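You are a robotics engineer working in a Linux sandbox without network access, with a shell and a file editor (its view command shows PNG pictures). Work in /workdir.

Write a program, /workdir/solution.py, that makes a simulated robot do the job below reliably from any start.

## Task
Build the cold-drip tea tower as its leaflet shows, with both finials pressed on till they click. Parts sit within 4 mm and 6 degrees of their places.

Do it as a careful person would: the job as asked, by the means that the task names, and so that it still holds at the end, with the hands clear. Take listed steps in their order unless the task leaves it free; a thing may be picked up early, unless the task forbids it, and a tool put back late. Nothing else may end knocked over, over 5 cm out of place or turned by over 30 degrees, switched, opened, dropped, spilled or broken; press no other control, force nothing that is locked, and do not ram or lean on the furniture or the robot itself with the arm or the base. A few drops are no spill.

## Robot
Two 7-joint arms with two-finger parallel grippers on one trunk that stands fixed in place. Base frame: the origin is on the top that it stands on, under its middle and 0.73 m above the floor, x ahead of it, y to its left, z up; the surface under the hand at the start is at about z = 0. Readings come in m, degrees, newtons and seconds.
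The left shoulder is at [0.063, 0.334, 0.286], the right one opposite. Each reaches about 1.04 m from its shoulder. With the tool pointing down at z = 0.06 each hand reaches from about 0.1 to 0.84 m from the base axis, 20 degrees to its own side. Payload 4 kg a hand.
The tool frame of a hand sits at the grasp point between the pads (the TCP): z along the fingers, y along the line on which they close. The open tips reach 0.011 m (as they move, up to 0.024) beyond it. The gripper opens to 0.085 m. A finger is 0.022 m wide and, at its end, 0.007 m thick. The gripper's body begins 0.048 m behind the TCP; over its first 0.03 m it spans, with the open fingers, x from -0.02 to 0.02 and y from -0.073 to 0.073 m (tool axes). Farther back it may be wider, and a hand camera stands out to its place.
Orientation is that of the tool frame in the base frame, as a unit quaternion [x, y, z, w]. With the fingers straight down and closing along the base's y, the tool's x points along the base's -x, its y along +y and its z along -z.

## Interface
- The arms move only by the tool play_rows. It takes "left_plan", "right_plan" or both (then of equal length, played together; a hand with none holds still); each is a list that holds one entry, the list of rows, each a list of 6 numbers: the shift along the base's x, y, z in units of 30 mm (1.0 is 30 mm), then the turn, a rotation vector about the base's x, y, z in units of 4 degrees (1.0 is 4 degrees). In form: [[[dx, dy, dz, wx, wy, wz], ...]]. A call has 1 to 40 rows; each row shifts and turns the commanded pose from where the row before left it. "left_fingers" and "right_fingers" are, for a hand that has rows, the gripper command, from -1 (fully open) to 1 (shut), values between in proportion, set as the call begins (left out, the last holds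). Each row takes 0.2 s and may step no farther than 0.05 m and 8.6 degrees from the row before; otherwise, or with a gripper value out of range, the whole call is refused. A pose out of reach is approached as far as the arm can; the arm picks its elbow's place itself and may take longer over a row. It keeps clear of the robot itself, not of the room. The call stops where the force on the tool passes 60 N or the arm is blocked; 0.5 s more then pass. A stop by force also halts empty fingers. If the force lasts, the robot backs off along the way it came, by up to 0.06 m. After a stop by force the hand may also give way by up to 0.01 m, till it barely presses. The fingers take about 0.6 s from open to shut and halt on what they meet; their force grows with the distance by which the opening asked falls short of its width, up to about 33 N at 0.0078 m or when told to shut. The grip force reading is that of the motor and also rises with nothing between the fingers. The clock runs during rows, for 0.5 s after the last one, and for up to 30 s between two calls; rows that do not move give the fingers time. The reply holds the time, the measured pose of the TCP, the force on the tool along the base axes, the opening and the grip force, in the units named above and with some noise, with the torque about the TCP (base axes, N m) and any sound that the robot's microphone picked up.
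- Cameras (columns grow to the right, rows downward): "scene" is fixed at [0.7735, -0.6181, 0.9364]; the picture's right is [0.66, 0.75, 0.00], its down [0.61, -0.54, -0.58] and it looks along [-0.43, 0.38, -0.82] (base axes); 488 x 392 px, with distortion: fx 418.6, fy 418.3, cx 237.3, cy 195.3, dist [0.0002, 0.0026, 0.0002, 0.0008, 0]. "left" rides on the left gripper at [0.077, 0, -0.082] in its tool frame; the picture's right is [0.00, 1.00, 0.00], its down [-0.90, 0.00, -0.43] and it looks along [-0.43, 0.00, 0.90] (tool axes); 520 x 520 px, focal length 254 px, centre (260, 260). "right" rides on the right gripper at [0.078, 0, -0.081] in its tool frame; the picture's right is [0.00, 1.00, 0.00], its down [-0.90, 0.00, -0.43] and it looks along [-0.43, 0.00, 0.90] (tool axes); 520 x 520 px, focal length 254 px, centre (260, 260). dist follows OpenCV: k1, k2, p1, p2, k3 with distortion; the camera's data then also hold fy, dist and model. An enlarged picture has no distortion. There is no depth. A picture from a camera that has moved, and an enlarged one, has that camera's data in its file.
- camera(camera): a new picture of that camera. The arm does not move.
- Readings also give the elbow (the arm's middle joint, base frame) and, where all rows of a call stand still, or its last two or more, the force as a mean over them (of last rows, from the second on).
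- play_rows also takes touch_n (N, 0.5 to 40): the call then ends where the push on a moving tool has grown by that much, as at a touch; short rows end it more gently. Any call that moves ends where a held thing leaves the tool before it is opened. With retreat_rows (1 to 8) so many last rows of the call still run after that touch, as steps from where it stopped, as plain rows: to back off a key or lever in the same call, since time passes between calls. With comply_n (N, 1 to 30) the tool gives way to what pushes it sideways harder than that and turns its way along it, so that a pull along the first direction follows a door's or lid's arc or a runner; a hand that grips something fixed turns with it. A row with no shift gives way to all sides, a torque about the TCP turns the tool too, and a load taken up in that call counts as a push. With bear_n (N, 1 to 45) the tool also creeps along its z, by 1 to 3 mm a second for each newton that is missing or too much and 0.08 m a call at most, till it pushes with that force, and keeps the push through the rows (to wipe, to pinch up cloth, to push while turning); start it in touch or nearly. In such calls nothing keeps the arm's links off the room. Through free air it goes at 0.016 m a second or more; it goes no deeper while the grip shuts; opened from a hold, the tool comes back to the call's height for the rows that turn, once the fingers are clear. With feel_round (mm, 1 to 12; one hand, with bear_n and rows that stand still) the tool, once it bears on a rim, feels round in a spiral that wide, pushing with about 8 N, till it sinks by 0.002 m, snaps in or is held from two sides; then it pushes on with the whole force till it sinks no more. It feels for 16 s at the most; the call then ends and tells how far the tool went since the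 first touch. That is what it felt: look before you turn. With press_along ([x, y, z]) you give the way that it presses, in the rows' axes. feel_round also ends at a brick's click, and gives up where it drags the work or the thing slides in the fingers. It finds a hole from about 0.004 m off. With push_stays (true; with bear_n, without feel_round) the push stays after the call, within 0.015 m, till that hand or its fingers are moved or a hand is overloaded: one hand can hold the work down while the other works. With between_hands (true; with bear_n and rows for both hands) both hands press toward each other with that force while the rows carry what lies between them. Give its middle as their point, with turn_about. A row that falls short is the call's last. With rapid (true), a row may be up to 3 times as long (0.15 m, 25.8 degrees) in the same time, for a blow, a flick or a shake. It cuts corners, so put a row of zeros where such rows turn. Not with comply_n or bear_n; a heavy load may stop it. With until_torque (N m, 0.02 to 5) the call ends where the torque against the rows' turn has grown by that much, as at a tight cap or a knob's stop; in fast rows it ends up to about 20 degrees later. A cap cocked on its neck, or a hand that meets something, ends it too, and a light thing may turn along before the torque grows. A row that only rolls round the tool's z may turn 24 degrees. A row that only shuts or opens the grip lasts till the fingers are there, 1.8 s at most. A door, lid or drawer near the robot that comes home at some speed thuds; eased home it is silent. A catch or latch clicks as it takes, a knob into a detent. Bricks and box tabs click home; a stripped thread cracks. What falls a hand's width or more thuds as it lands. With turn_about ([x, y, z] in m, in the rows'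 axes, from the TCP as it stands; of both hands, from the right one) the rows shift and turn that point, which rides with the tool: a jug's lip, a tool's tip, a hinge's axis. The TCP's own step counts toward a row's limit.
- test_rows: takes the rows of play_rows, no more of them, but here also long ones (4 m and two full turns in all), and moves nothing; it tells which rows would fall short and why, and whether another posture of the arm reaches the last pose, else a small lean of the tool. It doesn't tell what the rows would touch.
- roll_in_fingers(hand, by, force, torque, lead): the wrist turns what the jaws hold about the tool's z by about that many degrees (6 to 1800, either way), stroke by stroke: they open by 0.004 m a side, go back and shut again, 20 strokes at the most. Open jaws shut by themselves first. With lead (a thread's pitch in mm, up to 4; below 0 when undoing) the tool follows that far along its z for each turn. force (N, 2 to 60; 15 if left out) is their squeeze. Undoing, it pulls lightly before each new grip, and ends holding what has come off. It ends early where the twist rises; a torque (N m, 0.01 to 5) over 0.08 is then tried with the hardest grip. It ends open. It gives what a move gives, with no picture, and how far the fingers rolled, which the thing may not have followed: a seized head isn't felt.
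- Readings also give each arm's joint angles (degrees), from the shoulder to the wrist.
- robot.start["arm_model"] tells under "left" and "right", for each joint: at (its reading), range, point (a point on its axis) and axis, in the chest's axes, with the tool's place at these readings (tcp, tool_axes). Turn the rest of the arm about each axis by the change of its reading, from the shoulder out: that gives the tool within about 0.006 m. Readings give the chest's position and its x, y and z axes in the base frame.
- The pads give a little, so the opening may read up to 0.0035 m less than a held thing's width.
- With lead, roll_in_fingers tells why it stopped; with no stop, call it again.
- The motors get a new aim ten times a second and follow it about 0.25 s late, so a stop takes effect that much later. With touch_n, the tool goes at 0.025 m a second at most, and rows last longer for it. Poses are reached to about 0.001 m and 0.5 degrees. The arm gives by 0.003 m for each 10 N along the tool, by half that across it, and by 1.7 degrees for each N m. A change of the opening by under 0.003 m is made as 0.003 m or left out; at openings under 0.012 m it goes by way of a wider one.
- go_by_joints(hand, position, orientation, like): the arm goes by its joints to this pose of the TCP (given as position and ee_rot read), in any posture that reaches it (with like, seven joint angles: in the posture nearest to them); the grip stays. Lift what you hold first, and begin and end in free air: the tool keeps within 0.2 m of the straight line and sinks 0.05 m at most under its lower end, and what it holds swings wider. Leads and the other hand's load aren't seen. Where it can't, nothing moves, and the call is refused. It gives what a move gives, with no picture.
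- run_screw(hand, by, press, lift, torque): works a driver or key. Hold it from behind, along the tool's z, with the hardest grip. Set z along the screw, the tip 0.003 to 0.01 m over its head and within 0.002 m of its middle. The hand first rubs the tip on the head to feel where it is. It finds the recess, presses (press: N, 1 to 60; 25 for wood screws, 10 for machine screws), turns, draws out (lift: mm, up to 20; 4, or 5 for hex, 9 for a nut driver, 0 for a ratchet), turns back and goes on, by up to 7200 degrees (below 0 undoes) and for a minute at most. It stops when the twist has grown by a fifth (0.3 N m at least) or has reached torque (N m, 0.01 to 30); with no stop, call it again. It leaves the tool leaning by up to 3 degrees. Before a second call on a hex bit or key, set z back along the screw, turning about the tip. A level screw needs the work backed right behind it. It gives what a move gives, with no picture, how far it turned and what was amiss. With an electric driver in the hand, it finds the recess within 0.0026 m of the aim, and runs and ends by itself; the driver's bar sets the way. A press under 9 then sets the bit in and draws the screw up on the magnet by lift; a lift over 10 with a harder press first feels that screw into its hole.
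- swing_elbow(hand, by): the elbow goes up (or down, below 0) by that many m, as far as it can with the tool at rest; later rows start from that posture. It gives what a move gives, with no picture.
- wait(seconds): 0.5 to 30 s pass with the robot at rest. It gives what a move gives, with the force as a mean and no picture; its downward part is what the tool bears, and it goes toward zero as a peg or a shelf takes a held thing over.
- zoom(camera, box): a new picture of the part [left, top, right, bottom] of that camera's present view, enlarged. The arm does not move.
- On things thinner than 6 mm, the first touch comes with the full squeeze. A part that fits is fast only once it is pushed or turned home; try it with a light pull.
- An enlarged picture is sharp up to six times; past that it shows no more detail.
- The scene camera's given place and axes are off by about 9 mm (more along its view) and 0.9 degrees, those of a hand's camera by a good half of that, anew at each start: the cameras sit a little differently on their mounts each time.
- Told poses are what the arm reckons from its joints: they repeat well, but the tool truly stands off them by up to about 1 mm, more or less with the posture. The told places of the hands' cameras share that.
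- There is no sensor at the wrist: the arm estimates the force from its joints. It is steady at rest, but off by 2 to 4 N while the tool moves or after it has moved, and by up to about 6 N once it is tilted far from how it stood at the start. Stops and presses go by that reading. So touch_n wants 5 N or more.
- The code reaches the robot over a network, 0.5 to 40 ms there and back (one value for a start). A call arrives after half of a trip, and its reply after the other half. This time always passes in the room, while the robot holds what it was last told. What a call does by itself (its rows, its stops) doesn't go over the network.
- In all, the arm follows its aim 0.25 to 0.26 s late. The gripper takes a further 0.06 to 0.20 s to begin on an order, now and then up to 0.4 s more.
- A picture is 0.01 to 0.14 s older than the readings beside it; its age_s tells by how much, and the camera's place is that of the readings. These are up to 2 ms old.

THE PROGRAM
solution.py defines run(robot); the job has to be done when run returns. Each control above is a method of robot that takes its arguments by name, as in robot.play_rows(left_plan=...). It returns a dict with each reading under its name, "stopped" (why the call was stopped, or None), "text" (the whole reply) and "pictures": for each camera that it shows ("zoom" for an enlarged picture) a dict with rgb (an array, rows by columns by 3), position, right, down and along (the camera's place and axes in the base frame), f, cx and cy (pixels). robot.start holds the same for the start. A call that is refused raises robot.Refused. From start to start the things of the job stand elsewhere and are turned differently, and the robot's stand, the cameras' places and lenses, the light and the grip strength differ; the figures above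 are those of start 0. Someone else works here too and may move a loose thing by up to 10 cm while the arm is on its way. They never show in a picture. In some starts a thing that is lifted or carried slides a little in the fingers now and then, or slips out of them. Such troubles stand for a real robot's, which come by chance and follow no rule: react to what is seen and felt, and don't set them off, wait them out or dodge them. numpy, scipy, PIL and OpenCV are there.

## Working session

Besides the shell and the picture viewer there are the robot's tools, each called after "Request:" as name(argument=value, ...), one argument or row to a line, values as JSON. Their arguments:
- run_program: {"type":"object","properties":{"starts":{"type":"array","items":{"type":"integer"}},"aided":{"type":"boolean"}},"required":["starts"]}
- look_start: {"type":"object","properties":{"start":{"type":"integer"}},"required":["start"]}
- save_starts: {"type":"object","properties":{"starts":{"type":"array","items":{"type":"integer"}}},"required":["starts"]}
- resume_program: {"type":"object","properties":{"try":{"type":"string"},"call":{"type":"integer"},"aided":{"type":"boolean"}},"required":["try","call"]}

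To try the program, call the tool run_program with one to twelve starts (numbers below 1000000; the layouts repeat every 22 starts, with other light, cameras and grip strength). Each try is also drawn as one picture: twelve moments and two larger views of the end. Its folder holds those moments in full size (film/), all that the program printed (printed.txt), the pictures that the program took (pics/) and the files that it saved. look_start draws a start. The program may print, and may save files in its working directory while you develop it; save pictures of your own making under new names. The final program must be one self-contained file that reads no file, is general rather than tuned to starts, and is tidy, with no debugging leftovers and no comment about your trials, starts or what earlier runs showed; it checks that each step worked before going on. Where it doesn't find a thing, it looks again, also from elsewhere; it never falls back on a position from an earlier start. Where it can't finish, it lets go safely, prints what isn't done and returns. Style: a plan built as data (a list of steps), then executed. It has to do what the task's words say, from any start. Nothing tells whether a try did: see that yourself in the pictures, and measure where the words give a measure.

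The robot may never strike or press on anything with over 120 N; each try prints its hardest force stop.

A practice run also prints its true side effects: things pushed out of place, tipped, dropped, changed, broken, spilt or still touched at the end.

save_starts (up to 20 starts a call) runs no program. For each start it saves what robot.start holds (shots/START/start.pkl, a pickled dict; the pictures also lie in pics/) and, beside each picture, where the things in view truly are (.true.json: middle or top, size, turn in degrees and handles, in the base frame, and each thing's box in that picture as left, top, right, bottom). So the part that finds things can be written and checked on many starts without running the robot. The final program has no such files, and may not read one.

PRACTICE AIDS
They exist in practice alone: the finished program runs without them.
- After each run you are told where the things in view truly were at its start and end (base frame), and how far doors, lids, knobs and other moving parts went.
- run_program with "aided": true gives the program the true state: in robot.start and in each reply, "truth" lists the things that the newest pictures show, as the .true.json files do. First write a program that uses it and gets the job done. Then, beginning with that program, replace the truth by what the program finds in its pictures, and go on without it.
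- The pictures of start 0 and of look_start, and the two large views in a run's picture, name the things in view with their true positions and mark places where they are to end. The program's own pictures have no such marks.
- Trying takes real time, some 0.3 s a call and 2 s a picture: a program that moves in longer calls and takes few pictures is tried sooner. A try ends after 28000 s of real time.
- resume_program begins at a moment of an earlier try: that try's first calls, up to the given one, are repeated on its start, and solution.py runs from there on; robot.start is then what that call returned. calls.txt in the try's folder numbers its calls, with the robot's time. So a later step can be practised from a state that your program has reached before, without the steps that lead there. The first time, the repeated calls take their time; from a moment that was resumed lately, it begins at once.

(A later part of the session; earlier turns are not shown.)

```bash
cd /workdir/dev; cat src/10_head.py src/20_parts.py src/30_arm.py
```

```text
"""Build the cold-drip tea tower with two arms and their hand cameras.

The job is the list PLAN, which follows the leaflet. Every part is found in the
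hand cameras' pictures, picked by whichever hand suits it, measured in the
fingers, lowered onto its seat by feel and then checked by eye.

Lengths are in millimetres and angles in degrees. A frame is a 4 x 4 matrix in the
base frame. A hand pose is [x, y, z, heading, tilt]: the fingers close along a level
line, the hand's camera lies towards the heading, and a positive tilt leans the
wrist that way.
"""
import contextlib
import itertools
from dataclasses import dataclass, field

import cv2
import numpy as np
from scipy.ndimage import gaussian_filter1d, maximum_filter1d
from scipy.spatial.transform import Rotation
from scipy.stats import qmc


class Setback(Exception):
    """A move or a check did not go as it should."""


class NoPath(Setback):
    """A pose cannot be reached without coming too near to something."""


class Missing(Setback):
    """A thing is not where it was last seen."""

    def __init__(self, thing):
        super().__init__(f"the {thing.kind.name} is not where it was")
        self.thing = thing


# ---------------------------------------------------------------- geometry

UP = np.array([0.0, 0.0, 1.0])


def wrap(angle):
    return (angle + 180) % 360 - 180


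def level(heading):
    """The level unit vectors with these headings."""
    a = np.radians(heading)
    return np.stack([np.cos(a), np.sin(a), np.zeros_like(a)], -1)


def heading_of(vector):
    return np.degrees(np.arctan2(vector[..., 1], vector[..., 0]))


def unit(vector):
    return vector / np.maximum(np.linalg.norm(vector, axis=-1, keepdims=True), 1e-9)


def frame_at(origin, heading=0.0, lean=0.0):
    """A frame whose x axis has this heading and whose z axis leans towards it."""
    frame = np.eye(4)
    frame[:3, :3] = Rotation.from_euler("ZY", [heading, lean], degrees=True).as_matrix()
    frame[:3, 3] = origin
    return frame


def placed(frame, points):
    return np.asarray(points, float) @ frame[:3, :3].T + frame[:3, 3]


def within(frame, points):
    return (points - frame[:3, 3]) @ frame[:3, :3]


def nudged(frame, change):
    """The frame after a shift along its own axes and a turn about them."""
    step = np.eye(4)
    step[:3, :3] = Rotation.from_rotvec(change[3:], degrees=True).as_matrix()
    step[:3, 3] = change[:3]
    return frame @ step


def blended(a, b, share):
    """The frame that lies this share of the way from a to b."""
    step = np.linalg.inv(a) @ b
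    return nudged(a, share * np.append(step[:3, 3], Rotation.from_matrix(step[:3, :3]).as_rotvec(degrees=True)))


def angle_between(a, b):
    return np.degrees(np.arccos(np.clip(np.dot(a, b), -1, 1)))


def circle(radius, z, x=0.0, count=24):
    return level(np.arange(count) * 360 / count) * radius + [x, 0, z]


@dataclass
class Block:
    """A box, or a cylinder along z, about the origin of its frame."""
    frame: np.ndarray
    half: tuple
    round: bool = False

    def distance(self, points):
        """How far each point is from the block; negative inside."""
        local = within(self.frame, points)
        x, y, z = np.moveaxis(np.abs(local) - self.half, -1, 0)
        if self.round:
            side = np.hypot(local[..., 0], local[..., 1]) - self.half[0]
        else:
            side = np.hypot(np.maximum(x, 0), np.maximum(y, 0)) + np.minimum(np.maximum(x, y), 0)
        return np.hypot(np.maximum(side, 0), np.maximum(z, 0)) + np.minimum(np.maximum(side, z), 0)

    def hides(self, eye, points, margin=0.0):
        """Whether the block, grown by a margin, stands between the eye and each point."""
        start, half = within(self.frame, eye), np.add(self.half, margin)
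        ray = within(self.frame, points) - start + 1e-9
        enter, leave = (-np.sign(ray) * half - start) / ray, (np.sign(ray) * half - start) / ray
        enter, leave = enter.max(-1), leave.min(-1)
        if self.round:
            flat = (ray[..., :2] ** 2).sum(-1)
            nearest = -ray[..., :2] @ start[:2] / flat
            chord = np.sqrt(np.maximum(nearest ** 2 + (half[0] ** 2 - start[:2] @ start[:2]) / flat, 0))
            enter, leave = np.maximum(enter, nearest - chord), np.minimum(leave, nearest + chord)
        return np.maximum(enter, 0) < np.minimum(leave, 1)


def box(frame, middle, half):
    return Block(frame @ frame_at(middle), half)


def rod(a, b, radius):
    """The block of a round rod from a to b."""
    a, b = np.array(a, float), np.array(b, float)
    frame = frame_at((a + b) / 2, heading_of(b - a), angle_between(unit(b - a), UP))
    return Block(frame, (radius, radius, np.linalg.norm(b - a) / 2), True)


# ---------------------------------------------------------------- the parts and the plan

@dataclass(frozen=True)
class Kind:
    """The shape of a part about its foot, and how it is gripped and seated."""
    name: str
    tint: str                 # the look of its material
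    profile: tuple = ()       # outline of a round part from the foot up: (radius, z)
    slab: tuple = ()          # half length, half width and height of a flat part
    rings: tuple = ()         # the circles that show on it: (radius, z) or (radius, z, x)
    pegs: tuple = ()          # upright pegs: (radius, z of the top, x)
    width: float = 0          # between the fingers
    grip_low: float = 0       # the lowest z that the fingers may reach
    grip_lying: float = 0     # the z at which it is gripped when it lies on its side
    plunge: float = 0         # how far it sinks after it has met its seat
    plain: float = 0.42       # the least quality of a close fit that counts as seeing it
    stances: tuple = ((0, 0),)    # how it may rest, the usual way first: (lean, z of the foot)

    @property
    def height(self):
        return max([tier[1] for tier in self.profile + self.pegs + self.rings] + list(self.slab[2:]))

    @property
    def radius(self):
        return np.hypot(*self.slab[:2]) if self.slab else max(r for r, _ in self.profile)

    def pinched_at(self, by_ends):
        """The z that comes midway between the pads when it is gripped lying: by its ends, or across."""
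        return self.height / 2 if by_ends else self.grip_lying


PEG_X = 60
BASE = Kind("base", "slate", slab=(99.9, 59.9, 21), pegs=((4.2, 39, -PEG_X), (4.2, 39, PEG_X)),
            rings=((32.3, 22, 0), (3.5, 40, -PEG_X), (3.5, 40, PEG_X)))
FLASK = Kind("flask", "glass", ((29, 0), (29, 50), (20.5, 67), (23.1, 80)),
             rings=((29, 0), (27, 3), (23.1, 80), (21, 80)),
             width=58, grip_low=32, grip_lying=35, plunge=6, stances=((0, 0), (90, 29)))
WALNUT = Kind("walnut column", "walnut", ((10, 0), (10, 95), (4.5, 95), (4.5, 120), (3.4, 121)),
              rings=((10, 0), (10, 95), (3.4, 121)),
              width=20, grip_low=66, grip_lying=78, plunge=18, plain=0.5, stances=((0, 6), (0, 0), (90, 10)))
SHELF = Kind("shelf", "walnut", slab=(78, 28, 10), rings=((20.4, 10), (6.5, 10, -PEG_X), (6.5, 10, PEG_X)),
             width=56, grip_low=-4, plunge=26, stances=((0, 16), (0, 0)))
BREW = Kind("brew glass", "glass", ((18, 0), (18, 14), (25, 14), (25, 64)),
            rings=((18, 14), (25, 14), (25, 64), (22, 64), (22, 18), (6, 18), (2, 18)),
            width=50, grip_low=32, grip_lying=45, plunge=14, stances=((0, 0), (90, 25)))
BASKET = Kind("leaf basket", "leaves", ((21, 0), (21, 38), (26, 38), (26, 47)),
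              rings=((21, 0), (26, 38), (26, 47), (18.3, 47)), width=52, grip_low=37, plunge=38)
BRASS = Kind("brass column", "brass", ((8, 0), (8, 85), (4.5, 85), (4.5, 105), (3.4, 106)),
             rings=((8, 0), (8, 85), (3.4, 106)),
             width=16, grip_low=56, grip_lying=68, plunge=16, plain=0.5, stances=((0, 6), (0, 0), (90, 8)))
FINIAL = Kind("finial", "brass", ((9.4, 0), (9.4, 13.6), (11, 19), (9, 24.5), (3.8, 28), (0, 28)),
              rings=((9.3, 0), (5.4, 0), (9.4, 13.6)),
              width=22, grip_low=4, grip_lying=19, plunge=11, plain=0.6, stances=((85.5, 9.5), (0, 0), (180, 28)))
WATER = Kind("water glass", "glass", ((18, 0), (18, 14), (29, 14), (29, 88)),
             rings=((18, 14), (29, 14), (29, 88), (26, 88), (9.5, 32), (7.5, 32)),
             width=58, grip_low=55, grip_lying=60, plunge=14, stances=((0, 0), (90, 29)))
LID = Kind("lid", "walnut", ((25, 0), (25, 6), (29, 6), (29, 18)), rings=((29, 6), (29, 18), (5.5, 18)),
           width=58, grip_low=7, plunge=6)
NEEDLE = Kind("drip needle", "slate", ((2.5, 0), (2.5, 86), (9, 86), (9, 102)), rings=((9, 86), (9, 102)),
              width=18, grip_low=87, grip_lying=94, plunge=82, stances=((0, 20), (86, 2.5)))
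RACK = Kind("column rack", "beech", slab=(102.5, 60, 22))
REST = Kind("shelf rest", "beech", slab=(55, 45, 6))
LEAFLET = Kind("leaflet", "paper", slab=(153, 210, 1), stances=((-60, 133),))


@dataclass(frozen=True)
class Step:
    """Seat a part on another one, at x along the base and with its foot at z, or press it home there."""
    panel: int                # the leaflet's panel
    action: str
    kind: Kind
    on: Kind
    x: float
    z: float

    def __str__(self):
        side = "" if self.x == 0 else " (first)" if self.x < 0 else " (second)"
        return f"panel {self.panel}: {self.action} the {self.kind.name}{side}"


PLAN = [
    Step(2, "seat", FLASK, BASE, 0, 16),
    Step(2, "seat", WALNUT, BASE, -PEG_X, 22),
    Step(2, "seat", WALNUT, BASE, PEG_X, 22),
    Step(3, "seat", SHELF, WALNUT, 0, 117),
    Step(4, "seat", BREW, SHELF, 0, 113),
    Step(4, "seat", BASKET, BREW, 0, 139),
    Step(5, "seat", BRASS, WALNUT, -PEG_X, 127),
    Step(5, "seat", BRASS, WALNUT, PEG_X, 127),
    Step(6, "seat", SHELF, BRASS, 0, 212),
    Step(6, "seat", FINIAL, BRASS, -PEG_X, 224),
    Step(6, "press", FINIAL, BRASS, -PEG_X, 222),
    Step(6, "seat", FINIAL, BRASS, PEG_X, 224),
    Step(6, "press", FINIAL, BRASS, PEG_X, 222),
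    Step(7, "seat", WATER, SHELF, 0, 208),
    Step(8, "seat", LID, WATER, 0, 290),
    Step(8, "seat", NEEDLE, LID, 0, 226),
]


@dataclass(eq=False)
class Thing:
    kind: Kind
    frame: np.ndarray

    @property
    def foot(self):
        return self.frame[:3, 3]

    @property
    def axis(self):
        return self.frame[:3, 2]

    @property
    def middle(self):
        return self.foot + self.axis * self.kind.height / 2

    @property
    def upright(self):
        return self.axis[2] > 0.9

    @property
    def lying(self):
        return abs(self.axis[2]) < 0.9

    @property
    def heading(self):
        return heading_of(self.frame[:3, 1]) - 90

    @property
    def points(self):
        return placed(self.frame, surface_points(self.kind))

    def copy(self):
        return Thing(self.kind, self.frame.copy())

    def blocks(self, fit=max):
        """Blocks that hold the thing, or with fit=min, blocks that lie inside it."""
        kind, blocks = self.kind, []
        if kind.slab:
            length, width, height = kind.slab
            blocks.append(Block(self.frame @ frame_at([0, 0, height / 2]), (length, width, height / 2)))
        tiers = [(fit(r0, r1), z0, z1, 0) for low, high in itertools.pairwise(kind.profile) if high[1] > low[1]
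                 for (r0, z0), (r1, z1) in itertools.pairwise(
                     np.linspace(low, high, 5 if fit is min and low[0] != high[0] else 2))]
        for radius, low, high, x in tiers + [(r, 0, top, x) for r, top, x in kind.pegs]:
            middle = self.frame @ frame_at([x, 0, (low + high) / 2])
            blocks.append(Block(middle, (radius, radius, (high - low) / 2), True))
        return blocks


def stood(kind, stance, point, heading):
    """The frame of a part that rests so, with its middle over a point."""
    lean, z = stance
    out = level(heading) * np.sin(np.radians(lean)) * kind.height / 2
    return frame_at([*(point - out)[:2], z], heading, lean)


def surface_points(kind):
    """Points spread over the outside of a part, in its own frame."""
    if kind.slab:
        length, width, height = kind.slab
        return np.array(list(itertools.product(np.linspace(-length, length, 9), (-width, 0, width), (0, height))))
    return np.vstack([circle(r0 + (r1 - r0) * t, z0 + (z1 - z0) * t, count=8)
                      for (r0, z0), (r1, z1) in itertools.pairwise(kind.profile)
                      for t in np.linspace(0, 1, 2 + int((z1 - z0) // 25))])


def solid_blocks(things):
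    """Blocks for as much of these things as one cannot see through."""
    return [block for thing in things if thing.kind.tint != "glass" for block in thing.blocks()]

# ---------------------------------------------------------------- arms: reach and clearance

FULL_OPENING = 85
MAST = [rod([0, 0, 0], [0, 0, 60], 52), box(np.eye(4), [0, 0, 75], (48, 32, 25)),
        box(np.eye(4), [-25, 0, 108], (100, 30, 22)), rod([0, 0, 100], [-230, 0, 1000], 26)]
# The edges of an open finger's pad that the hand's camera sees, in the tool frame.
PAD_LINES = (((11, 49.05, -25), (11, 49.05, 5)), ((11, 43.9, -25), (11, 43.9, 5)), ((-11, 42.5, -24), (-11, 42.5, 4)),
             ((11, 44.5, -26.4), (11, 49, -26.4)), ((-6, 42.5, 11), (6, 42.5, 11)), ((9.5, 44, 9.7), (9.5, 48.5, 9.7)))
# The ranges of the joints: with the elbow up, the third joint being zero, and with the elbow drifting aside.
JOINT_LIMITS = np.array([[-165, 165], [-35, 100], [12, 141], [-150, 150], [12, 114], [-160, 160]])
DRIFT_LIMITS = ((-170, -60, -65, 8, -170, 8, -170), (170, 115, 65, 144, 170, 116, 170))
DRIFT = 28                        # of the third joint, beyond which the elbow is put up again
# The links as spheres: how far along from the elbow to the wrist or to the shoulder, and the radius.
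FOREARM = np.array([(0, 92), (0.2, 70), (0.4, 60), (0.6, 60), (0.8, 60)])
UPPER_ARM = np.array([(0.15, 85), (0.3, 70), (0.45, 62)])
WRIST = np.array([(-26, 50), (26, 50)])       # along the axis of its bend


def finger_tip(opening):
    """How far the finger tips reach beyond the grasp point."""
    return np.sqrt(57.15 ** 2 - (36.8 - (FULL_OPENING - opening) / 2) ** 2) - 32.7


def hand_spheres(opening):
    """The hand as spheres (x, y, z, radius) in the tool frame."""
    tip, pad = finger_tip(opening), opening / 2
    finger = [(x, pad + 3, tip - 3, 3) for x in (-8, 0, 8)]
    finger += [(x, pad + 7, tip - back, 7) for x in (-5, 5) for back in (14, 24, 34)]
    finger += [(x, y, z, 13) for x in (-7, 7) for y, z in
               ((pad + 9, tip - 49), (pad + 20, tip - 56), (pad / 2 + 38, -68), (56, -86), (26, -63), (8, -61))]
    finger += [(62, 27, -152, 27)]
    body = [(0, 0, z, 44) for z in range(-122, -320, -38)]
    body += [(0, 0, -92, 26), (-38, 0, -96, 20), (-38, 0, -116, 20), (85, 0, -100, 25), (55, 0, -118, 12)]
    return np.array(body + finger + [(x, -y, z, r) for x, y, z, r in finger], float)


def finger_blocks(tool, opening):
    """The fingers and the palm, as they stand in the way of the hand's camera."""
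    tip, pad = finger_tip(opening), opening / 2
    blocks = [box(tool, [0, 0, -100], (38, 50, 37))]
    for side in (-1, 1):
        root, knuckle = np.array([0, side * 12.7, -84]), np.array([0, side * (pad + 7), tip - 51])
        link = rod(root, knuckle, 6.5)
        blocks += [box(tool, [0, side * (pad + 3.7), tip - 19], (11, 3.7, 19)),
                   box(tool, [0, side * (pad + 10), tip - 34], (13.5, 7, 25)),
                   box(tool, [0, side * (pad + 30), tip - 72], (15, 23, 30)),
                   Block(tool @ link.frame, (6.5, 20, link.half[2] + 6))]
    return blocks


def tool_axes(poses):
    """The tool's axes, as columns, at these hand poses."""
    ahead, tilt = level(poses[..., 3]), np.radians(poses[..., 4:5])
    x = ahead * np.cos(tilt) - UP * np.sin(tilt)
    z = -ahead * np.sin(tilt) - UP * np.cos(tilt)
    return np.stack([x, np.cross(z, x), z], -1)


def tool_frame(pose):
    frame = np.eye(4)
    frame[:3, :3], frame[:3, 3] = tool_axes(pose), pose[:3]
    return frame


def pose_of(frame):
    heading, along = heading_of(frame[:3, 1]) + 90, frame[:3, 2]
    return np.array([*frame[:3, 3], heading, np.degrees(np.arctan2(-along @ level(heading), -along[2]))])


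def pose_with(point_in_tool, point, heading, tilt):
    """The hand pose that brings a point of the tool frame to a point of the room."""
    pose = np.array([0, 0, 0, heading, tilt], float)
    pose[:3] = point - tool_axes(pose) @ point_in_tool
    return pose


def straight(start, goal, stride):
    """The poses, a row apart, that lead straight from one pose to another."""
    change = goal - start
    change[3] = wrap(change[3])
    rows = int(max(np.linalg.norm(change[:3]) / stride, np.linalg.norm(change[3:]) / 7)) + 1
    return start + change * np.arange(1, rows + 1)[:, None] / rows


def shifted(poses, shift):
    return poses + np.append(shift, [0, 0])


def raised(poses, height):
    return shifted(poses, UP * height)


def grip_of(pose, thing):
    """A part's frame in the tool frame, once the pads have squared it up and have it midway between them."""
    grip, sideways = np.linalg.inv(tool_frame(pose)) @ thing.frame, np.array([0.0, 1.0, 0.0])
    by_ends = abs(grip[1, 2]) > 0.7
    height = thing.kind.pinched_at(by_ends)
    pinch = placed(grip, UP * height) * [1, 0, 1]
    y, z = np.copysign(1, grip[1, 1]) * sideways, unit(grip[:3, 2] * [1, 0, 1])
    if by_ends:
        y, z = UP, np.copysign(1, grip[1, 2]) * sideways
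    grip[:3] = np.column_stack([np.cross(y, z), y, z, pinch - height * z])
    return grip


def least_gap(points, radii, blocks, skip):
    """The least gap, up to 60, between the blocks and each set of spheres; a few of them tell which sets are near."""
    gap = np.full(len(points), 60.0)
    for block in blocks:
        near = block.distance(points[:, ::skip]).min(1) < 150
        if near.any():
            gap[near] = np.minimum(gap[near], (block.distance(points[near]) - radii).min(1))
    return gap


def hand_gap(poses, hand, blocks):
    """The least gap between the blocks and the spheres of a hand, per pose."""
    return least_gap(poses[:, None, :3] + hand[:, :3] @ tool_axes(poses).transpose(0, 2, 1), hand[:, 3], blocks, 4)


class Arm:
    """One arm: its geometry, where it stands and what it holds."""

    def __init__(self, name, start):
        self.name = name
        model = start["arm_model"][name]
        points = 1000 * (np.array(model["point"] + [model["tcp"]]) + start["chest position"])
        self.start_points, self.start_axes, self.start_joints = points, np.array(model["axis"]), model["at"]
        self.start_turn = np.transpose(model["tool_axes"])
        self.shoulder = np.array([points[0, 0], points[0, 1], points[1, 2]])
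        self.upper, self.fore, self.hand = np.linalg.norm(points[[3, 5, 7]] - points[[1, 3, 5]], axis=1)
        self.sense = -np.sign(model["axis"][0][2])    # the right arm is the left one's mirror image
        self.mount = np.eye(4)                        # how the camera truly sits, against what is told
        self.datum = np.eye(4)                        # brings the camera's told place into line with the tool's
        self.held = None
        self.grip = None                              # the held part's frame in the tool frame
        self.span = None                              # the opening at which that part is held
        self.source = None                            # the pose in which it was gripped
        self.barred = []                              # poses to which no path was found
        self.read(start)
        self.aim = self.frame                         # where the tool was last told to go
        self.camera = np.linalg.inv(self.frame) @ View(start["pictures"][name], self).told
        self.focal = start["pictures"][name]["f"]

    def read(self, reply):
        self.frame = np.eye(4)
        self.frame[:3, :3] = Rotation.from_quat(reply[self.name + "_ee_rot"]).as_matrix()
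        self.frame[:3, 3] = 1000 * np.array(reply[self.name + "_position"])
        self.opening = 1000 * reply[self.name + "_opening"]
        self.force = np.array(reply[self.name + "_wrist_force"])
        self.joints = np.array(reply[self.name + "_joint angles"], float)
        if self.held:
            self.held.frame = self.frame @ self.grip

    def take(self, thing):
        """Let a part ride with the tool."""
        self.held, self.grip, self.span = thing, grip_of(self.pose, thing), self.opening
        self.source = self.pose
        thing.frame = self.frame @ self.grip

    @property
    def pose(self):
        return pose_of(self.frame)

    def posture(self, poses):
        """Joint angles (the third is left out: it is zero), elbow and wrist, elbow up."""
        axes = tool_axes(poses)
        wrist = poses[..., :3] - self.hand * axes[..., 2]
        reach = wrist - self.shoulder
        bearing, out = heading_of(reach), np.hypot(reach[..., 0], reach[..., 1])
        cosine = (out ** 2 + reach[..., 2] ** 2 - self.upper ** 2 - self.fore ** 2) / (2 * self.upper * self.fore)
        bend = np.arccos(np.clip(cosine, -1, 1))
        lift = np.arctan2(out, reach[..., 2]) - np.arctan2(self.fore * np.sin(bend),
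                                                           self.upper + self.fore * np.cos(bend))
        ahead = level(bearing)
        elbow = self.shoulder + self.upper * (ahead * np.sin(lift)[..., None] + UP * np.cos(lift)[..., None])
        along, side = unit(wrist - elbow), np.cross(UP, ahead)
        turn = np.stack([np.cross(side, along), side, along], -2) @ axes
        angles = np.degrees([lift, bend, np.arctan2(turn[..., 1, 2], turn[..., 0, 2]),
                             np.arccos(np.clip(turn[..., 2, 2], -1, 1)),
                             np.arctan2(-turn[..., 2, 1], turn[..., 2, 0])])
        return np.stack([-bearing, *angles], -1), elbow, wrist

    def joint_angles(self, pose):
        angles = self.posture(pose)[0]
        return np.insert(angles * [self.sense, 1, 1, self.sense, 1, self.sense], 2, 0)

    def joint_room(self, poses):
        """How far the tightest joint stays from its limit."""
        angles = self.posture(poses)[0]
        return np.minimum(angles - JOINT_LIMITS[:, 0], JOINT_LIMITS[:, 1] - angles).min(-1)

    def chain(self, joints):
        """At these joint angles: a point on each joint's axis and the grasp point, the axes, and the tool's axes."""
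        points, axes, turn = self.start_points.copy(), self.start_axes.copy(), self.start_turn
        for i, angle in enumerate(np.radians(joints - self.start_joints)):
            swing = cv2.Rodrigues(axes[i] * angle)[0]
            points[i + 1:] = points[i] + (points[i + 1:] - points[i]) @ swing.T
            axes[i + 1:], turn = axes[i + 1:] @ swing.T, swing @ turn
        return points, axes, turn

    def follow(self, poses):
        """Joint angles and elbow along these poses, taken with the least joint motion, till the posture turns odd."""
        joints, track = self.joints, []
        low, high = np.minimum(DRIFT_LIMITS[0], joints - 3), np.maximum(DRIFT_LIMITS[1], joints + 3)
        points, axes, turn = self.chain(joints)
        for pose in poses:
            jacobian = np.vstack([np.cross(axes, points[7] - points[:7]).T / 1000, axes.T])
            wanted = np.append((pose[:3] - points[7]) / 1000, cv2.Rodrigues(tool_axes(pose) @ turn.T)[0])
            joints = joints + np.degrees(jacobian.T @ np.linalg.solve(jacobian @ jacobian.T + 1e-5 * np.eye(6), wanted))
            if track and ((joints < low) | (joints > high)).any():
                break
            points, axes, turn = self.chain(joints)
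            track.append((joints, points[3]))
        return map(np.array, zip(*track))

    def can_unfold(self, joints, pose, hand, blocks):
        """Whether there is room to go from these joint angles to the elbow-up posture, while the hand strays."""
        chains = [self.chain(between) for between in np.linspace(joints, self.joint_angles(pose), 7)]
        poses = np.array([pose_of(np.column_stack([turn, points[7]])) for points, _, turn in chains])
        elbows = np.array([points[3] for points, _, _ in chains])
        stray = np.linalg.norm(poses[:, :3] - poses[0, :3], axis=1).max()
        return (self.joint_room(pose) > 0 and self.link_gap(poses, blocks, elbows).min() > 0
                and hand_gap(poses, hand, blocks).min() > min(20 + stray, 50))

    def laden(self, opening):
        """The hand and what it holds, as spheres in the tool frame."""
        load = placed(self.grip, surface_points(self.held.kind)) if self.held else np.zeros((0, 3))
        return np.vstack([hand_spheres(opening), np.column_stack([load, np.zeros(len(load))])])

    def link_gap(self, poses, blocks, elbow=None):
        """The least gap between the blocks and the arm's links, per pose; the elbow is up unless it is given."""
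        _, elbow_up, wrist = self.posture(poses)
        elbow = elbow_up if elbow is None else elbow
        bend = unit(np.cross(wrist - elbow, tool_axes(poses)[..., 2]))
        points = [elbow + (wrist - elbow) * t for t in FOREARM[:, 0]] + [wrist + bend * side for side in WRIST[:, 0]]
        points += [elbow + (self.shoulder - elbow) * t for t in UPPER_ARM[:, 0]]
        return least_gap(np.stack(points, 1), np.vstack([FOREARM, WRIST, UPPER_ARM])[:, 1], blocks, 1)

    def pedestal(self):
        x, y, z = self.shoulder
        return [rod([x, y, 0], [x, y, z + 50], 58), rod([x, y, z - 110], [x, y, z + 65], 85)]

    def blocks(self, pose):
        """This arm at a pose, as an obstacle for the other one."""
        _, elbow, wrist = self.posture(pose)
        frame = tool_frame(pose)
        return [rod(self.shoulder, elbow + 60 * unit(elbow - self.shoulder), 90),
                rod(elbow, wrist + 50 * unit(wrist - elbow), 90),
                rod(placed(frame, [25, 0, 50]), placed(frame, [25, 0, -350]), 115)]

    def polar(self, pose):
        """A pose as distance and bearing from the shoulder, z, heading against the bearing, and tilt."""
        out = pose[:2] - self.shoulder[:2]
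        return np.array([np.hypot(*out), heading_of(out), pose[2], wrap(pose[3] - heading_of(out)), pose[4]])

    def from_polar(self, polar):
        polar = np.asarray(polar, float)
        place = self.shoulder[:2] + polar[..., :1] * level(polar[..., 1])[..., :2]
        return np.concatenate([place, polar[..., 2:3], polar[..., 1:2] + polar[..., 3:4], polar[..., 4:]], -1)

    def sweep(self, corners):
        """Poses, a row apart, along arcs about the shoulder through these polar corners, with a pause at each."""
        legs = []
        for a, b in itertools.pairwise(corners):
            d = b - a
            length = np.linalg.norm([d[0], np.radians(d[1]) * max(a[0], b[0]), d[2]])
            rows = max(length / 36, np.hypot(d[1] + d[3], d[4]) / 7.5, abs(d[1]) / 7.5)
            legs += [np.linspace(a, b, int(np.ceil(rows)) + 1)] * bool(rows > 0.001)
        return self.from_polar(np.vstack(legs or corners))
```

```bash
cd /workdir/dev; cat src/40_bench.py
```

```text
# ---------------------------------------------------------------- the bench and what stands on it

TABLE_DEPTH = 800
LOOSE_HEIGHT = 130                # nothing loose stands taller than this


def carpet(height):
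    """A block over the whole table."""
    return Block(frame_at([0, 0, height - 500]), (3000, 3000, 500))


@dataclass
class Bench:
    """What is known of the table and of the things on it."""
    arms: list
    edge: np.ndarray = None       # on the table's front edge, x along it, y away from the wall
    leaflet: Thing = None
    base: Thing = None
    holders: list = field(default_factory=list)
    loose: list = field(default_factory=list)
    built: dict = field(default_factory=dict)
    used_spots: list = field(default_factory=list)

    def fixtures(self):
        """The blocks of what stands fast on the table."""
        blocks = MAST + [block for arm in self.arms for block in arm.pedestal()]
        if self.leaflet:
            length, width, _ = LEAFLET.slab
            blocks.append(box(self.leaflet.frame, [0, 0, -14], (length + 6, width + 8, 20)))
            blocks.append(box(frame_at(self.leaflet.foot, self.leaflet.heading), [90, 0, -10], (35, width, 130)))
        return blocks

    def bounds(self):
        """The blocks of the wall and of the stretch of the table that holds other people's things."""
        if self.edge is None:
            return []
        return [box(self.edge, [0, -TABLE_DEPTH - 215, 500], (2000, 200, 1000)),
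                box(self.edge, [-1000, -430, 40], (840, 250, 40))]

    def on_table(self, points, margin=0):
        """Whether each point is over the stretch of the table that belongs to the job."""
        along, out, _ = np.moveaxis(within(self.edge, points), -1, 0)
        return (np.abs(along - 340) < 480 - margin) & (np.abs(out + TABLE_DEPTH / 2) < TABLE_DEPTH / 2 - margin)

    def tower(self):
        return [self.base, *self.built.values()]

    def things(self):
        return [thing for thing in [*self.tower(), *self.holders, *self.loose] if thing]

    def other(self, arm):
        return next(a for a in self.arms if a is not arm)

    def park_pose(self, arm):
        """Where an idle arm waits: the left one beside the table, the right one over the leaflet."""
        along = 0 if self.edge is None else heading_of(self.edge[:3, 0])
        return arm.from_polar([380, along + (65 if arm.name == "left" else 14), 430, 0, 0])

    def obstacles(self, arm, without=None, parked=True):
        """All that an arm has to keep clear of, but for the table top."""
        other = self.other(arm)
        return (self.fixtures() + self.bounds() + other.blocks(self.park_pose(other) if parked else other.pose)
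                + [block for thing in self.things() if thing is not without for block in thing.blocks()])

    def supports(self, step):
        """The parts that take the part of a step, by the x of their places."""
        if step.on is BASE:
            return {0: self.base}
        return {done.x: thing for done, thing in self.built.items() if done.kind is step.on and step.x in (0, done.x)}

    def seat(self, step):
        """Where the part of a step has to go, as the parts under it stand."""
        supports = self.supports(step)
        feet = np.array([thing.foot + self.base.frame[:3, 0] * (step.x - x) for x, thing in supports.items()])
        heading = self.base.heading
        if len(supports) == 2:
            heading = heading_of(supports[PEG_X].foot - supports[-PEG_X].foot)
        return frame_at([*feet.mean(0)[:2], self.base.foot[2] + step.z], heading)


# ---------------------------------------------------------------- choosing grasps and paths

TILTS = (0, -15, 15, -30, 30, -42)
STEEP_TILTS = (22, 38, 44, -50, -58)


def ready_opening(kind):
    """How far the fingers open to reach round a part and to let go of it."""
    return min(FULL_OPENING, kind.width + 18)


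def slide_room(kind):
    """How far an upright part can slide down before it leaves the fingers."""
    return kind.height - kind.grip_low


def lift_height(thing):
    """How far over its grasp the hand is clear of a part, and the part of its holder."""
    if thing.lying:
        return 50
    return max(slide_room(thing.kind) + 22, 60)


def resting(thing):
    """The frame in which a part that is let go comes to rest: the nearest of its stances."""
    lean, z = min(thing.kind.stances, key=lambda stance: abs(stance[0] - angle_between(thing.axis, UP))
                  + abs(stance[1] - thing.foot[2]))
    return frame_at([*thing.foot[:2], z], heading_of(thing.axis) if lean else thing.heading, lean)


def grasps(thing):
    """The hand poses that take hold of a part."""
    kind, tip = thing.kind, finger_tip(thing.kind.width)
    turns = (0, 180) if kind.slab or thing.lying else range(0, 360, 15)
    if kind is FINIAL and thing.lying:          # it can also be gripped askew, or by its ends
        turns += (-20, 20, 160, 200, 90, 270)
    poses = []
    for turn, tilt in itertools.product(turns, TILTS if thing.upright else TILTS + STEEP_TILTS):
        aside = np.clip(tilt / 7.5, -4, 4)
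        cosine, side_drop = np.cos(np.radians(tilt)), (11 - abs(aside)) * abs(np.sin(np.radians(tilt)))
        if thing.upright:
            depth = 6
            point = thing.foot + UP * (kind.grip_low + depth * cosine + side_drop)
        else:
            point = thing.foot + thing.axis * kind.pinched_at(turn % 180 == 90)
            depth = min((point[2] - 2 - side_drop) / cosine, 15)
        poses.append(pose_with([aside, 0, tip - depth], point, thing.heading + turn, tilt))
    return np.array(poses)


def upright_tilt(grip):
    """The hand's tilt at which a part, held so, stands upright."""
    return np.degrees(np.arctan2(-grip[0, 2], -grip[2, 2]))


def placements(kind, grip, seat):
    """The hand poses that put a part, held so, upright on a seat."""
    headings = heading_of(seat[:3, 0]) + np.arange(0, 360, 180 if kind.slab else 15)
    return np.array([pose_with(grip[:3, 3], seat[:3, 3], heading, upright_tilt(grip)) for heading in headings])


def awkwardness(arm, poses, opening, rise, blocks):
    """A cost for working at each pose and up to a height over it; infinite where that can't be done."""
    column = np.stack([raised(poses, height) for height in np.linspace(0, rise, 4)], 1)
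    room, hand = arm.joint_room(column).min(1), hand_spheres(opening)
    for barred in arm.barred:
        apart = np.column_stack([(poses - barred)[:, :2], wrap(poses - barred)[:, 3:]])
        room[(np.abs(apart) < (25, 25, 20, 8)).all(1)] = 0
    cost = np.full(len(poses), np.inf)
    able = np.flatnonzero(room > 0)
    if len(able):
        spread = column[able].reshape(-1, 5)
        gap = np.minimum(hand_gap(spread, hand, blocks), arm.link_gap(spread, blocks)).reshape(len(able), -1).min(1)
        gap = np.minimum(gap, hand_gap(poses[able], hand, [carpet(0)]) + 8)
        _, lift, _, _, bend, twist = arm.posture(poses[able])[0].T
        cost[able] = np.where(gap < 2.5, np.inf, 20 / np.clip(gap, 2.5, 30) + 8 / (np.minimum(room[able], 30) + 2)
                              + (twist / 130) ** 2 + (np.minimum(lift - 10, 0) / 20) ** 2
                              + (np.minimum(bend - 50, 0) / 15) ** 2)
    return cost


def placement_costs(bench, arm, thing, grip, seat):
    poses = placements(thing.kind, grip, seat)
    if abs(poses[0, 4]) > 92:
        return poses, np.full(len(poses), np.inf)
    rise = max(thing.kind.plunge + 35, lift_height(Thing(thing.kind, seat)) - 10)
    costs = awkwardness(arm, poses, ready_opening(thing.kind), rise, bench.obstacles(arm, thing))
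    return poses, costs + (poses[:, 4] / 60) ** 2


def holds(bench, thing):
    """The holds (cost, arm, grasp) that can be taken on a part, the best first."""
    found, poses = [], grasps(thing)
    for arm in bench.arms:
        costs = awkwardness(arm, poses, ready_opening(thing.kind), lift_height(thing), bench.obstacles(arm, thing))
        costs += (poses[:, 4] / (20 if thing.upright else 50)) ** 2 + np.abs(level(poses[:, 3] + 90) @ thing.axis)
        found += [(cost, arm, pose) for cost, pose in zip(costs, poses) if np.isfinite(cost)]
    return sorted(found, key=lambda hold: hold[0])


def turning_holds(bench, thing, lean):
    """The holds (cost, arm, grasp, the hand's tilt) by which a part can be put on the table with this lean."""
    found = []
    for cost, arm, grasp in holds(bench, thing):
        grip, as_it_is = grip_of(grasp, thing), abs(angle_between(thing.axis, UP) - lean) < 10
        tilt = grasp[4] if as_it_is else min(wrap(upright_tilt(grip) + np.array([lean, -lean])), key=abs)
        if abs(tilt) < 68 and (as_it_is or abs(grip[1, 2]) < 0.05):
            found.append((cost + (tilt / 40) ** 2, arm, grasp, tilt))
    return sorted(found, key=lambda hold: hold[0])


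def best_way(bench, things, seat):
    """The best way (cost, thing, arm, grasp) to take one of these parts and put it on a seat, or None."""
    found, onward = [], {}
    for thing in things:
        for cost, arm, grasp in holds(bench, thing) if thing.upright or thing.kind is not FINIAL else []:
            key = thing, arm, round(upright_tilt(grip_of(grasp, thing)))
            if key not in onward:
                onward[key] = placement_costs(bench, arm, thing, grip_of(grasp, thing), seat)[1].min()
            if np.isfinite(onward[key]):
                found.append((cost + onward[key], thing, arm, grasp))
    return min(found, key=lambda way: way[0], default=None)


def free_spots(bench, thing, few, used):
    """The few best spots (cost, point) to put a part down on: roomy ones, near, and away from those already used."""
    cells = GRID[::10, ::10]
    spots = np.vstack([thing.middle * [1, 1, 0], cells[bench.on_table(cells, 70) & (cells[..., 0] > 60)]])
    blocks = bench.fixtures() + bench.bounds() + [block for other in bench.things() if other is not thing
                                                  for block in other.blocks()]
    room = np.min([block.distance(spots + UP * 20) for block in blocks], axis=0) - thing.kind.radius
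    costs = np.maximum(100 - room, 0) / 40 + np.linalg.norm(spots - thing.middle, axis=1) / 150
    costs += 4 * sum(np.linalg.norm(spots - spot, axis=1) < 70 for spot in used)
    return [(costs[i], spots[i]) for i in np.argsort(costs) if room[i] > 25][:few]


def shifts(bench, thing, stance, few):
    """Ways (cost, arm, grasp, hand pose) to put a part on one of a few spots in a stance; the best first."""
    found, spots = {}, free_spots(bench, thing, few, bench.used_spots if stance[0] else [])
    height = Thing(thing.kind, frame_at(UP * stance[1], 0, stance[0])).middle[2]
    places = list(itertools.product(range(len(spots)), range(0, 360, 30)))
    for cost, arm, grasp, tilt in turning_holds(bench, thing, stance[0])[:5] if spots else []:
        held = Thing(thing.kind, grip_of(grasp, thing))
        turned = -heading_of(tool_axes(np.array([0, 0, 0, 0, tilt])) @ held.axis) if stance[0] else 0
        poses = np.array([pose_with(held.middle, spots[i][1] + UP * height, turn + turned, tilt) for i, turn in places])
        costs = cost + awkwardness(arm, poses, ready_opening(thing.kind), 60, bench.obstacles(arm, thing))
        for (i, turn), total, pose in zip(places, costs, poses):
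            outcome = i, turn if stance[0] else 0
            if total + spots[i][0] < found.get(outcome, [np.inf])[0]:
                found[outcome] = total + spots[i][0], arm, grasp, pose
    return sorted(found.values(), key=lambda way: way[0])


def best_shift(bench, thing, seat, last=False):
    """The best way (cost, thing, arm, grasp, hand pose) to put a part down so that it can be seated, or None.

    A part is stood up; if that is hard where it lies, it is first laid down another way, unless this is the last go.
    """
    start = thing.frame

    def followed_up(ways):
        for cost, arm, grasp, pose in ways:
            thing.frame = tool_frame(pose) @ grip_of(grasp, thing)
            onward = best_way(bench, [thing], seat) or thing.lying and best_shift(bench, thing, seat, True)
            thing.frame = start
            if onward:
                yield cost + onward[0], thing, arm, grasp, pose

    found = []
    for stance in sorted(thing.kind.stances):
        lays = 0 < stance[0] < 180 and not (last or thing.upright or any(way[0] < 15 for way in found))
        if stance == (0, 0) or lays:
            ways = shifts(bench, thing, stance, 2 if last else 30)
            found += itertools.islice(followed_up(ways[:80]), 1 if last else 8)
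    return min(found, key=lambda way: way[0], default=None)


def vantage(bench, arm, point, turn, tilt, distance, clear_of):
    """A pose, over a height and as near as can be to the wished one, from which the camera sees a point."""
    wishes = np.array(list(itertools.product(range(-100, 101, 25), range(-30, 31, 15), (0, 50, 100))))
    bearing = heading_of(point - arm.shoulder)
    poses = np.array([pose_with([60, 0, distance + back - 82], point, bearing + a, b) for a, b, back in wishes])
    costs = awkwardness(arm, poses, arm.opening, 0, bench.obstacles(arm) + [carpet(clear_of)])
    costs += (((wishes - [turn, tilt, 0]) / [25, 15, 60]) ** 2).sum(1) + np.where(poses[:, 0] > -20, 0, np.inf)
    if np.isinf(costs.min()):
        raise NoPath(f"the {arm.name} hand cannot look there")
    return poses[costs.argmin()]


def grown_ways(start, end, clear, chance):
    """Chains of polar corners from start to end, found by growing two trees of clear legs towards each other."""
    scale = np.array([1, 8, 1, 2, 4])
    low = [200, min(start[1], end[1]) - 25, LOOSE_HEIGHT, -170, -50]
    high = [750, max(start[1], end[1]) + 25, 520, 170, 30]

    def nearest(tree, corner):
        return min(tree, key=lambda branch: np.linalg.norm((branch[-1] - corner) * scale))

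    def pruned(corners):
        """The corners without those that can be cut."""
        far = next(i for i in range(len(corners) - 1, 0, -1) if i == 1 or clear([corners[0], corners[i]]))
        return corners[:1] + (pruned(corners[far:]) if far < len(corners) - 1 else corners[-1:])

    trees = [[start]], [[end]]
    for side in (0, 1) * 250:
        aim = chance.uniform(low, high)
        branch = nearest(trees[side], aim)
        step = (aim - branch[-1]) * (chance.uniform(size=5) < 0.7)
        corner = branch[-1] + step * min(chance.uniform(60, 300) / (np.linalg.norm(step * scale) + 1), 1)
        if clear([branch[-1], corner]):
            trees[side].append(branch + [corner])
            other = nearest(trees[1 - side], corner)
            if clear([corner, other[-1]]):
                yield pruned((branch + [corner] + other[::-1])[::1 - 2 * side])


def route(arm, goal, hand, blocks):
    """Poses, a row apart, that lead the arm and its load clear of the blocks to a goal; None if there are none.

    Between its ends the way keeps above all that may stand loose on the table.
    Where the elbow would drift too far, it ends early, in a place with room to put the elbow up.
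    """
    start, end, ends = arm.polar(arm.pose), arm.polar(goal), np.array([arm.pose, goal])
    blocks, cruise = blocks + [carpet(0)], LOOSE_HEIGHT + 40 + (arm.held.kind.grip_low if arm.held else 0)
    end_elbows, end_gaps = np.array([arm.chain(arm.joints)[0][3], arm.posture(goal)[1]]), hand_gap(ends, hand, blocks)
    least_room = min(0, arm.joint_room(ends).min() - 1)
    least_link_gap = min(10, arm.link_gap(ends, blocks, end_elbows).min() - 3)

    def over(corner, z):
        """The corner, raised towards z as far as the arm can follow."""
        for height in np.arange(max(z, corner[2]), corner[2], -20):
            if arm.joint_room(arm.from_polar([*corner[:2], height, *corner[3:]])) > 0:
                return np.array([*corner[:2], height, *corner[3:]])
        return corner

    def free(poses, elbows=None):
        """Whether each pose has the wanted gap, or near the ends as much as they have."""
        away = np.linalg.norm(poses[:, None, :3] - ends[:, :3], axis=2)
        needed = np.minimum((end_gaps - 1.5 + 0.12 * np.maximum(away - 50, 0)).min(1), wanted)
        return (hand_gap(poses, hand, blocks) >= needed) & (arm.link_gap(poses, blocks, elbows) >= least_link_gap)

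    def clear(corners):
        poses = arm.sweep(corners)
        between = np.linalg.norm(poses[:, None, :2] - ends[:, :2], axis=2).min(1) > 70
        return ((poses[between, 2] > cruise - 1).all() and arm.joint_room(poses).min() >= least_room
                and free(poses).all())

    def followed(corners):
        """A cost for the rows that are left over or for a drifted elbow, and the rows to go through these corners."""
        rows = arm.sweep(corners)
        fine = np.vstack([np.linspace(a, b, 3, endpoint=False) for a, b in itertools.pairwise(rows)] + [rows[-1:]])
        joints, elbows = arm.follow(fine)
        passed = np.logical_and.accumulate(free(fine[:len(elbows)], elbows)).sum()
        drift = abs(joints[-1, 2]) if passed == len(fine) else np.inf
        if drift < DRIFT:
            return 0, rows
        roomy = hand_gap(rows, hand, blocks) > 25
        for i in range((passed - 1) // 3, 2, -1):
            if roomy[i] and abs(joints[3 * i, 2]) > 10 and arm.can_unfold(joints[3 * i], rows[i], hand, blocks):
                return len(rows) - 1 - i, rows[:i + 1]
        return 2 * drift, rows

    plain = [[start, end]] + [[start, over(start, z), over(end, z), end] for z in range(int(cruise), 520, 40)]
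    for seed, wanted in enumerate((30, 14, 10)):
        grown, ways = grown_ways(start, end, clear, np.random.default_rng(seed)), []
        for cost, rows in map(followed, itertools.islice(filter(clear, itertools.chain(plain, grown)), 14)):
            if cost < 6:
                return rows
            ways += [(cost, rows)] * bool(np.isfinite(cost))
        if ways:
            return min(ways, key=lambda way: way[0])[1]
    return None
```

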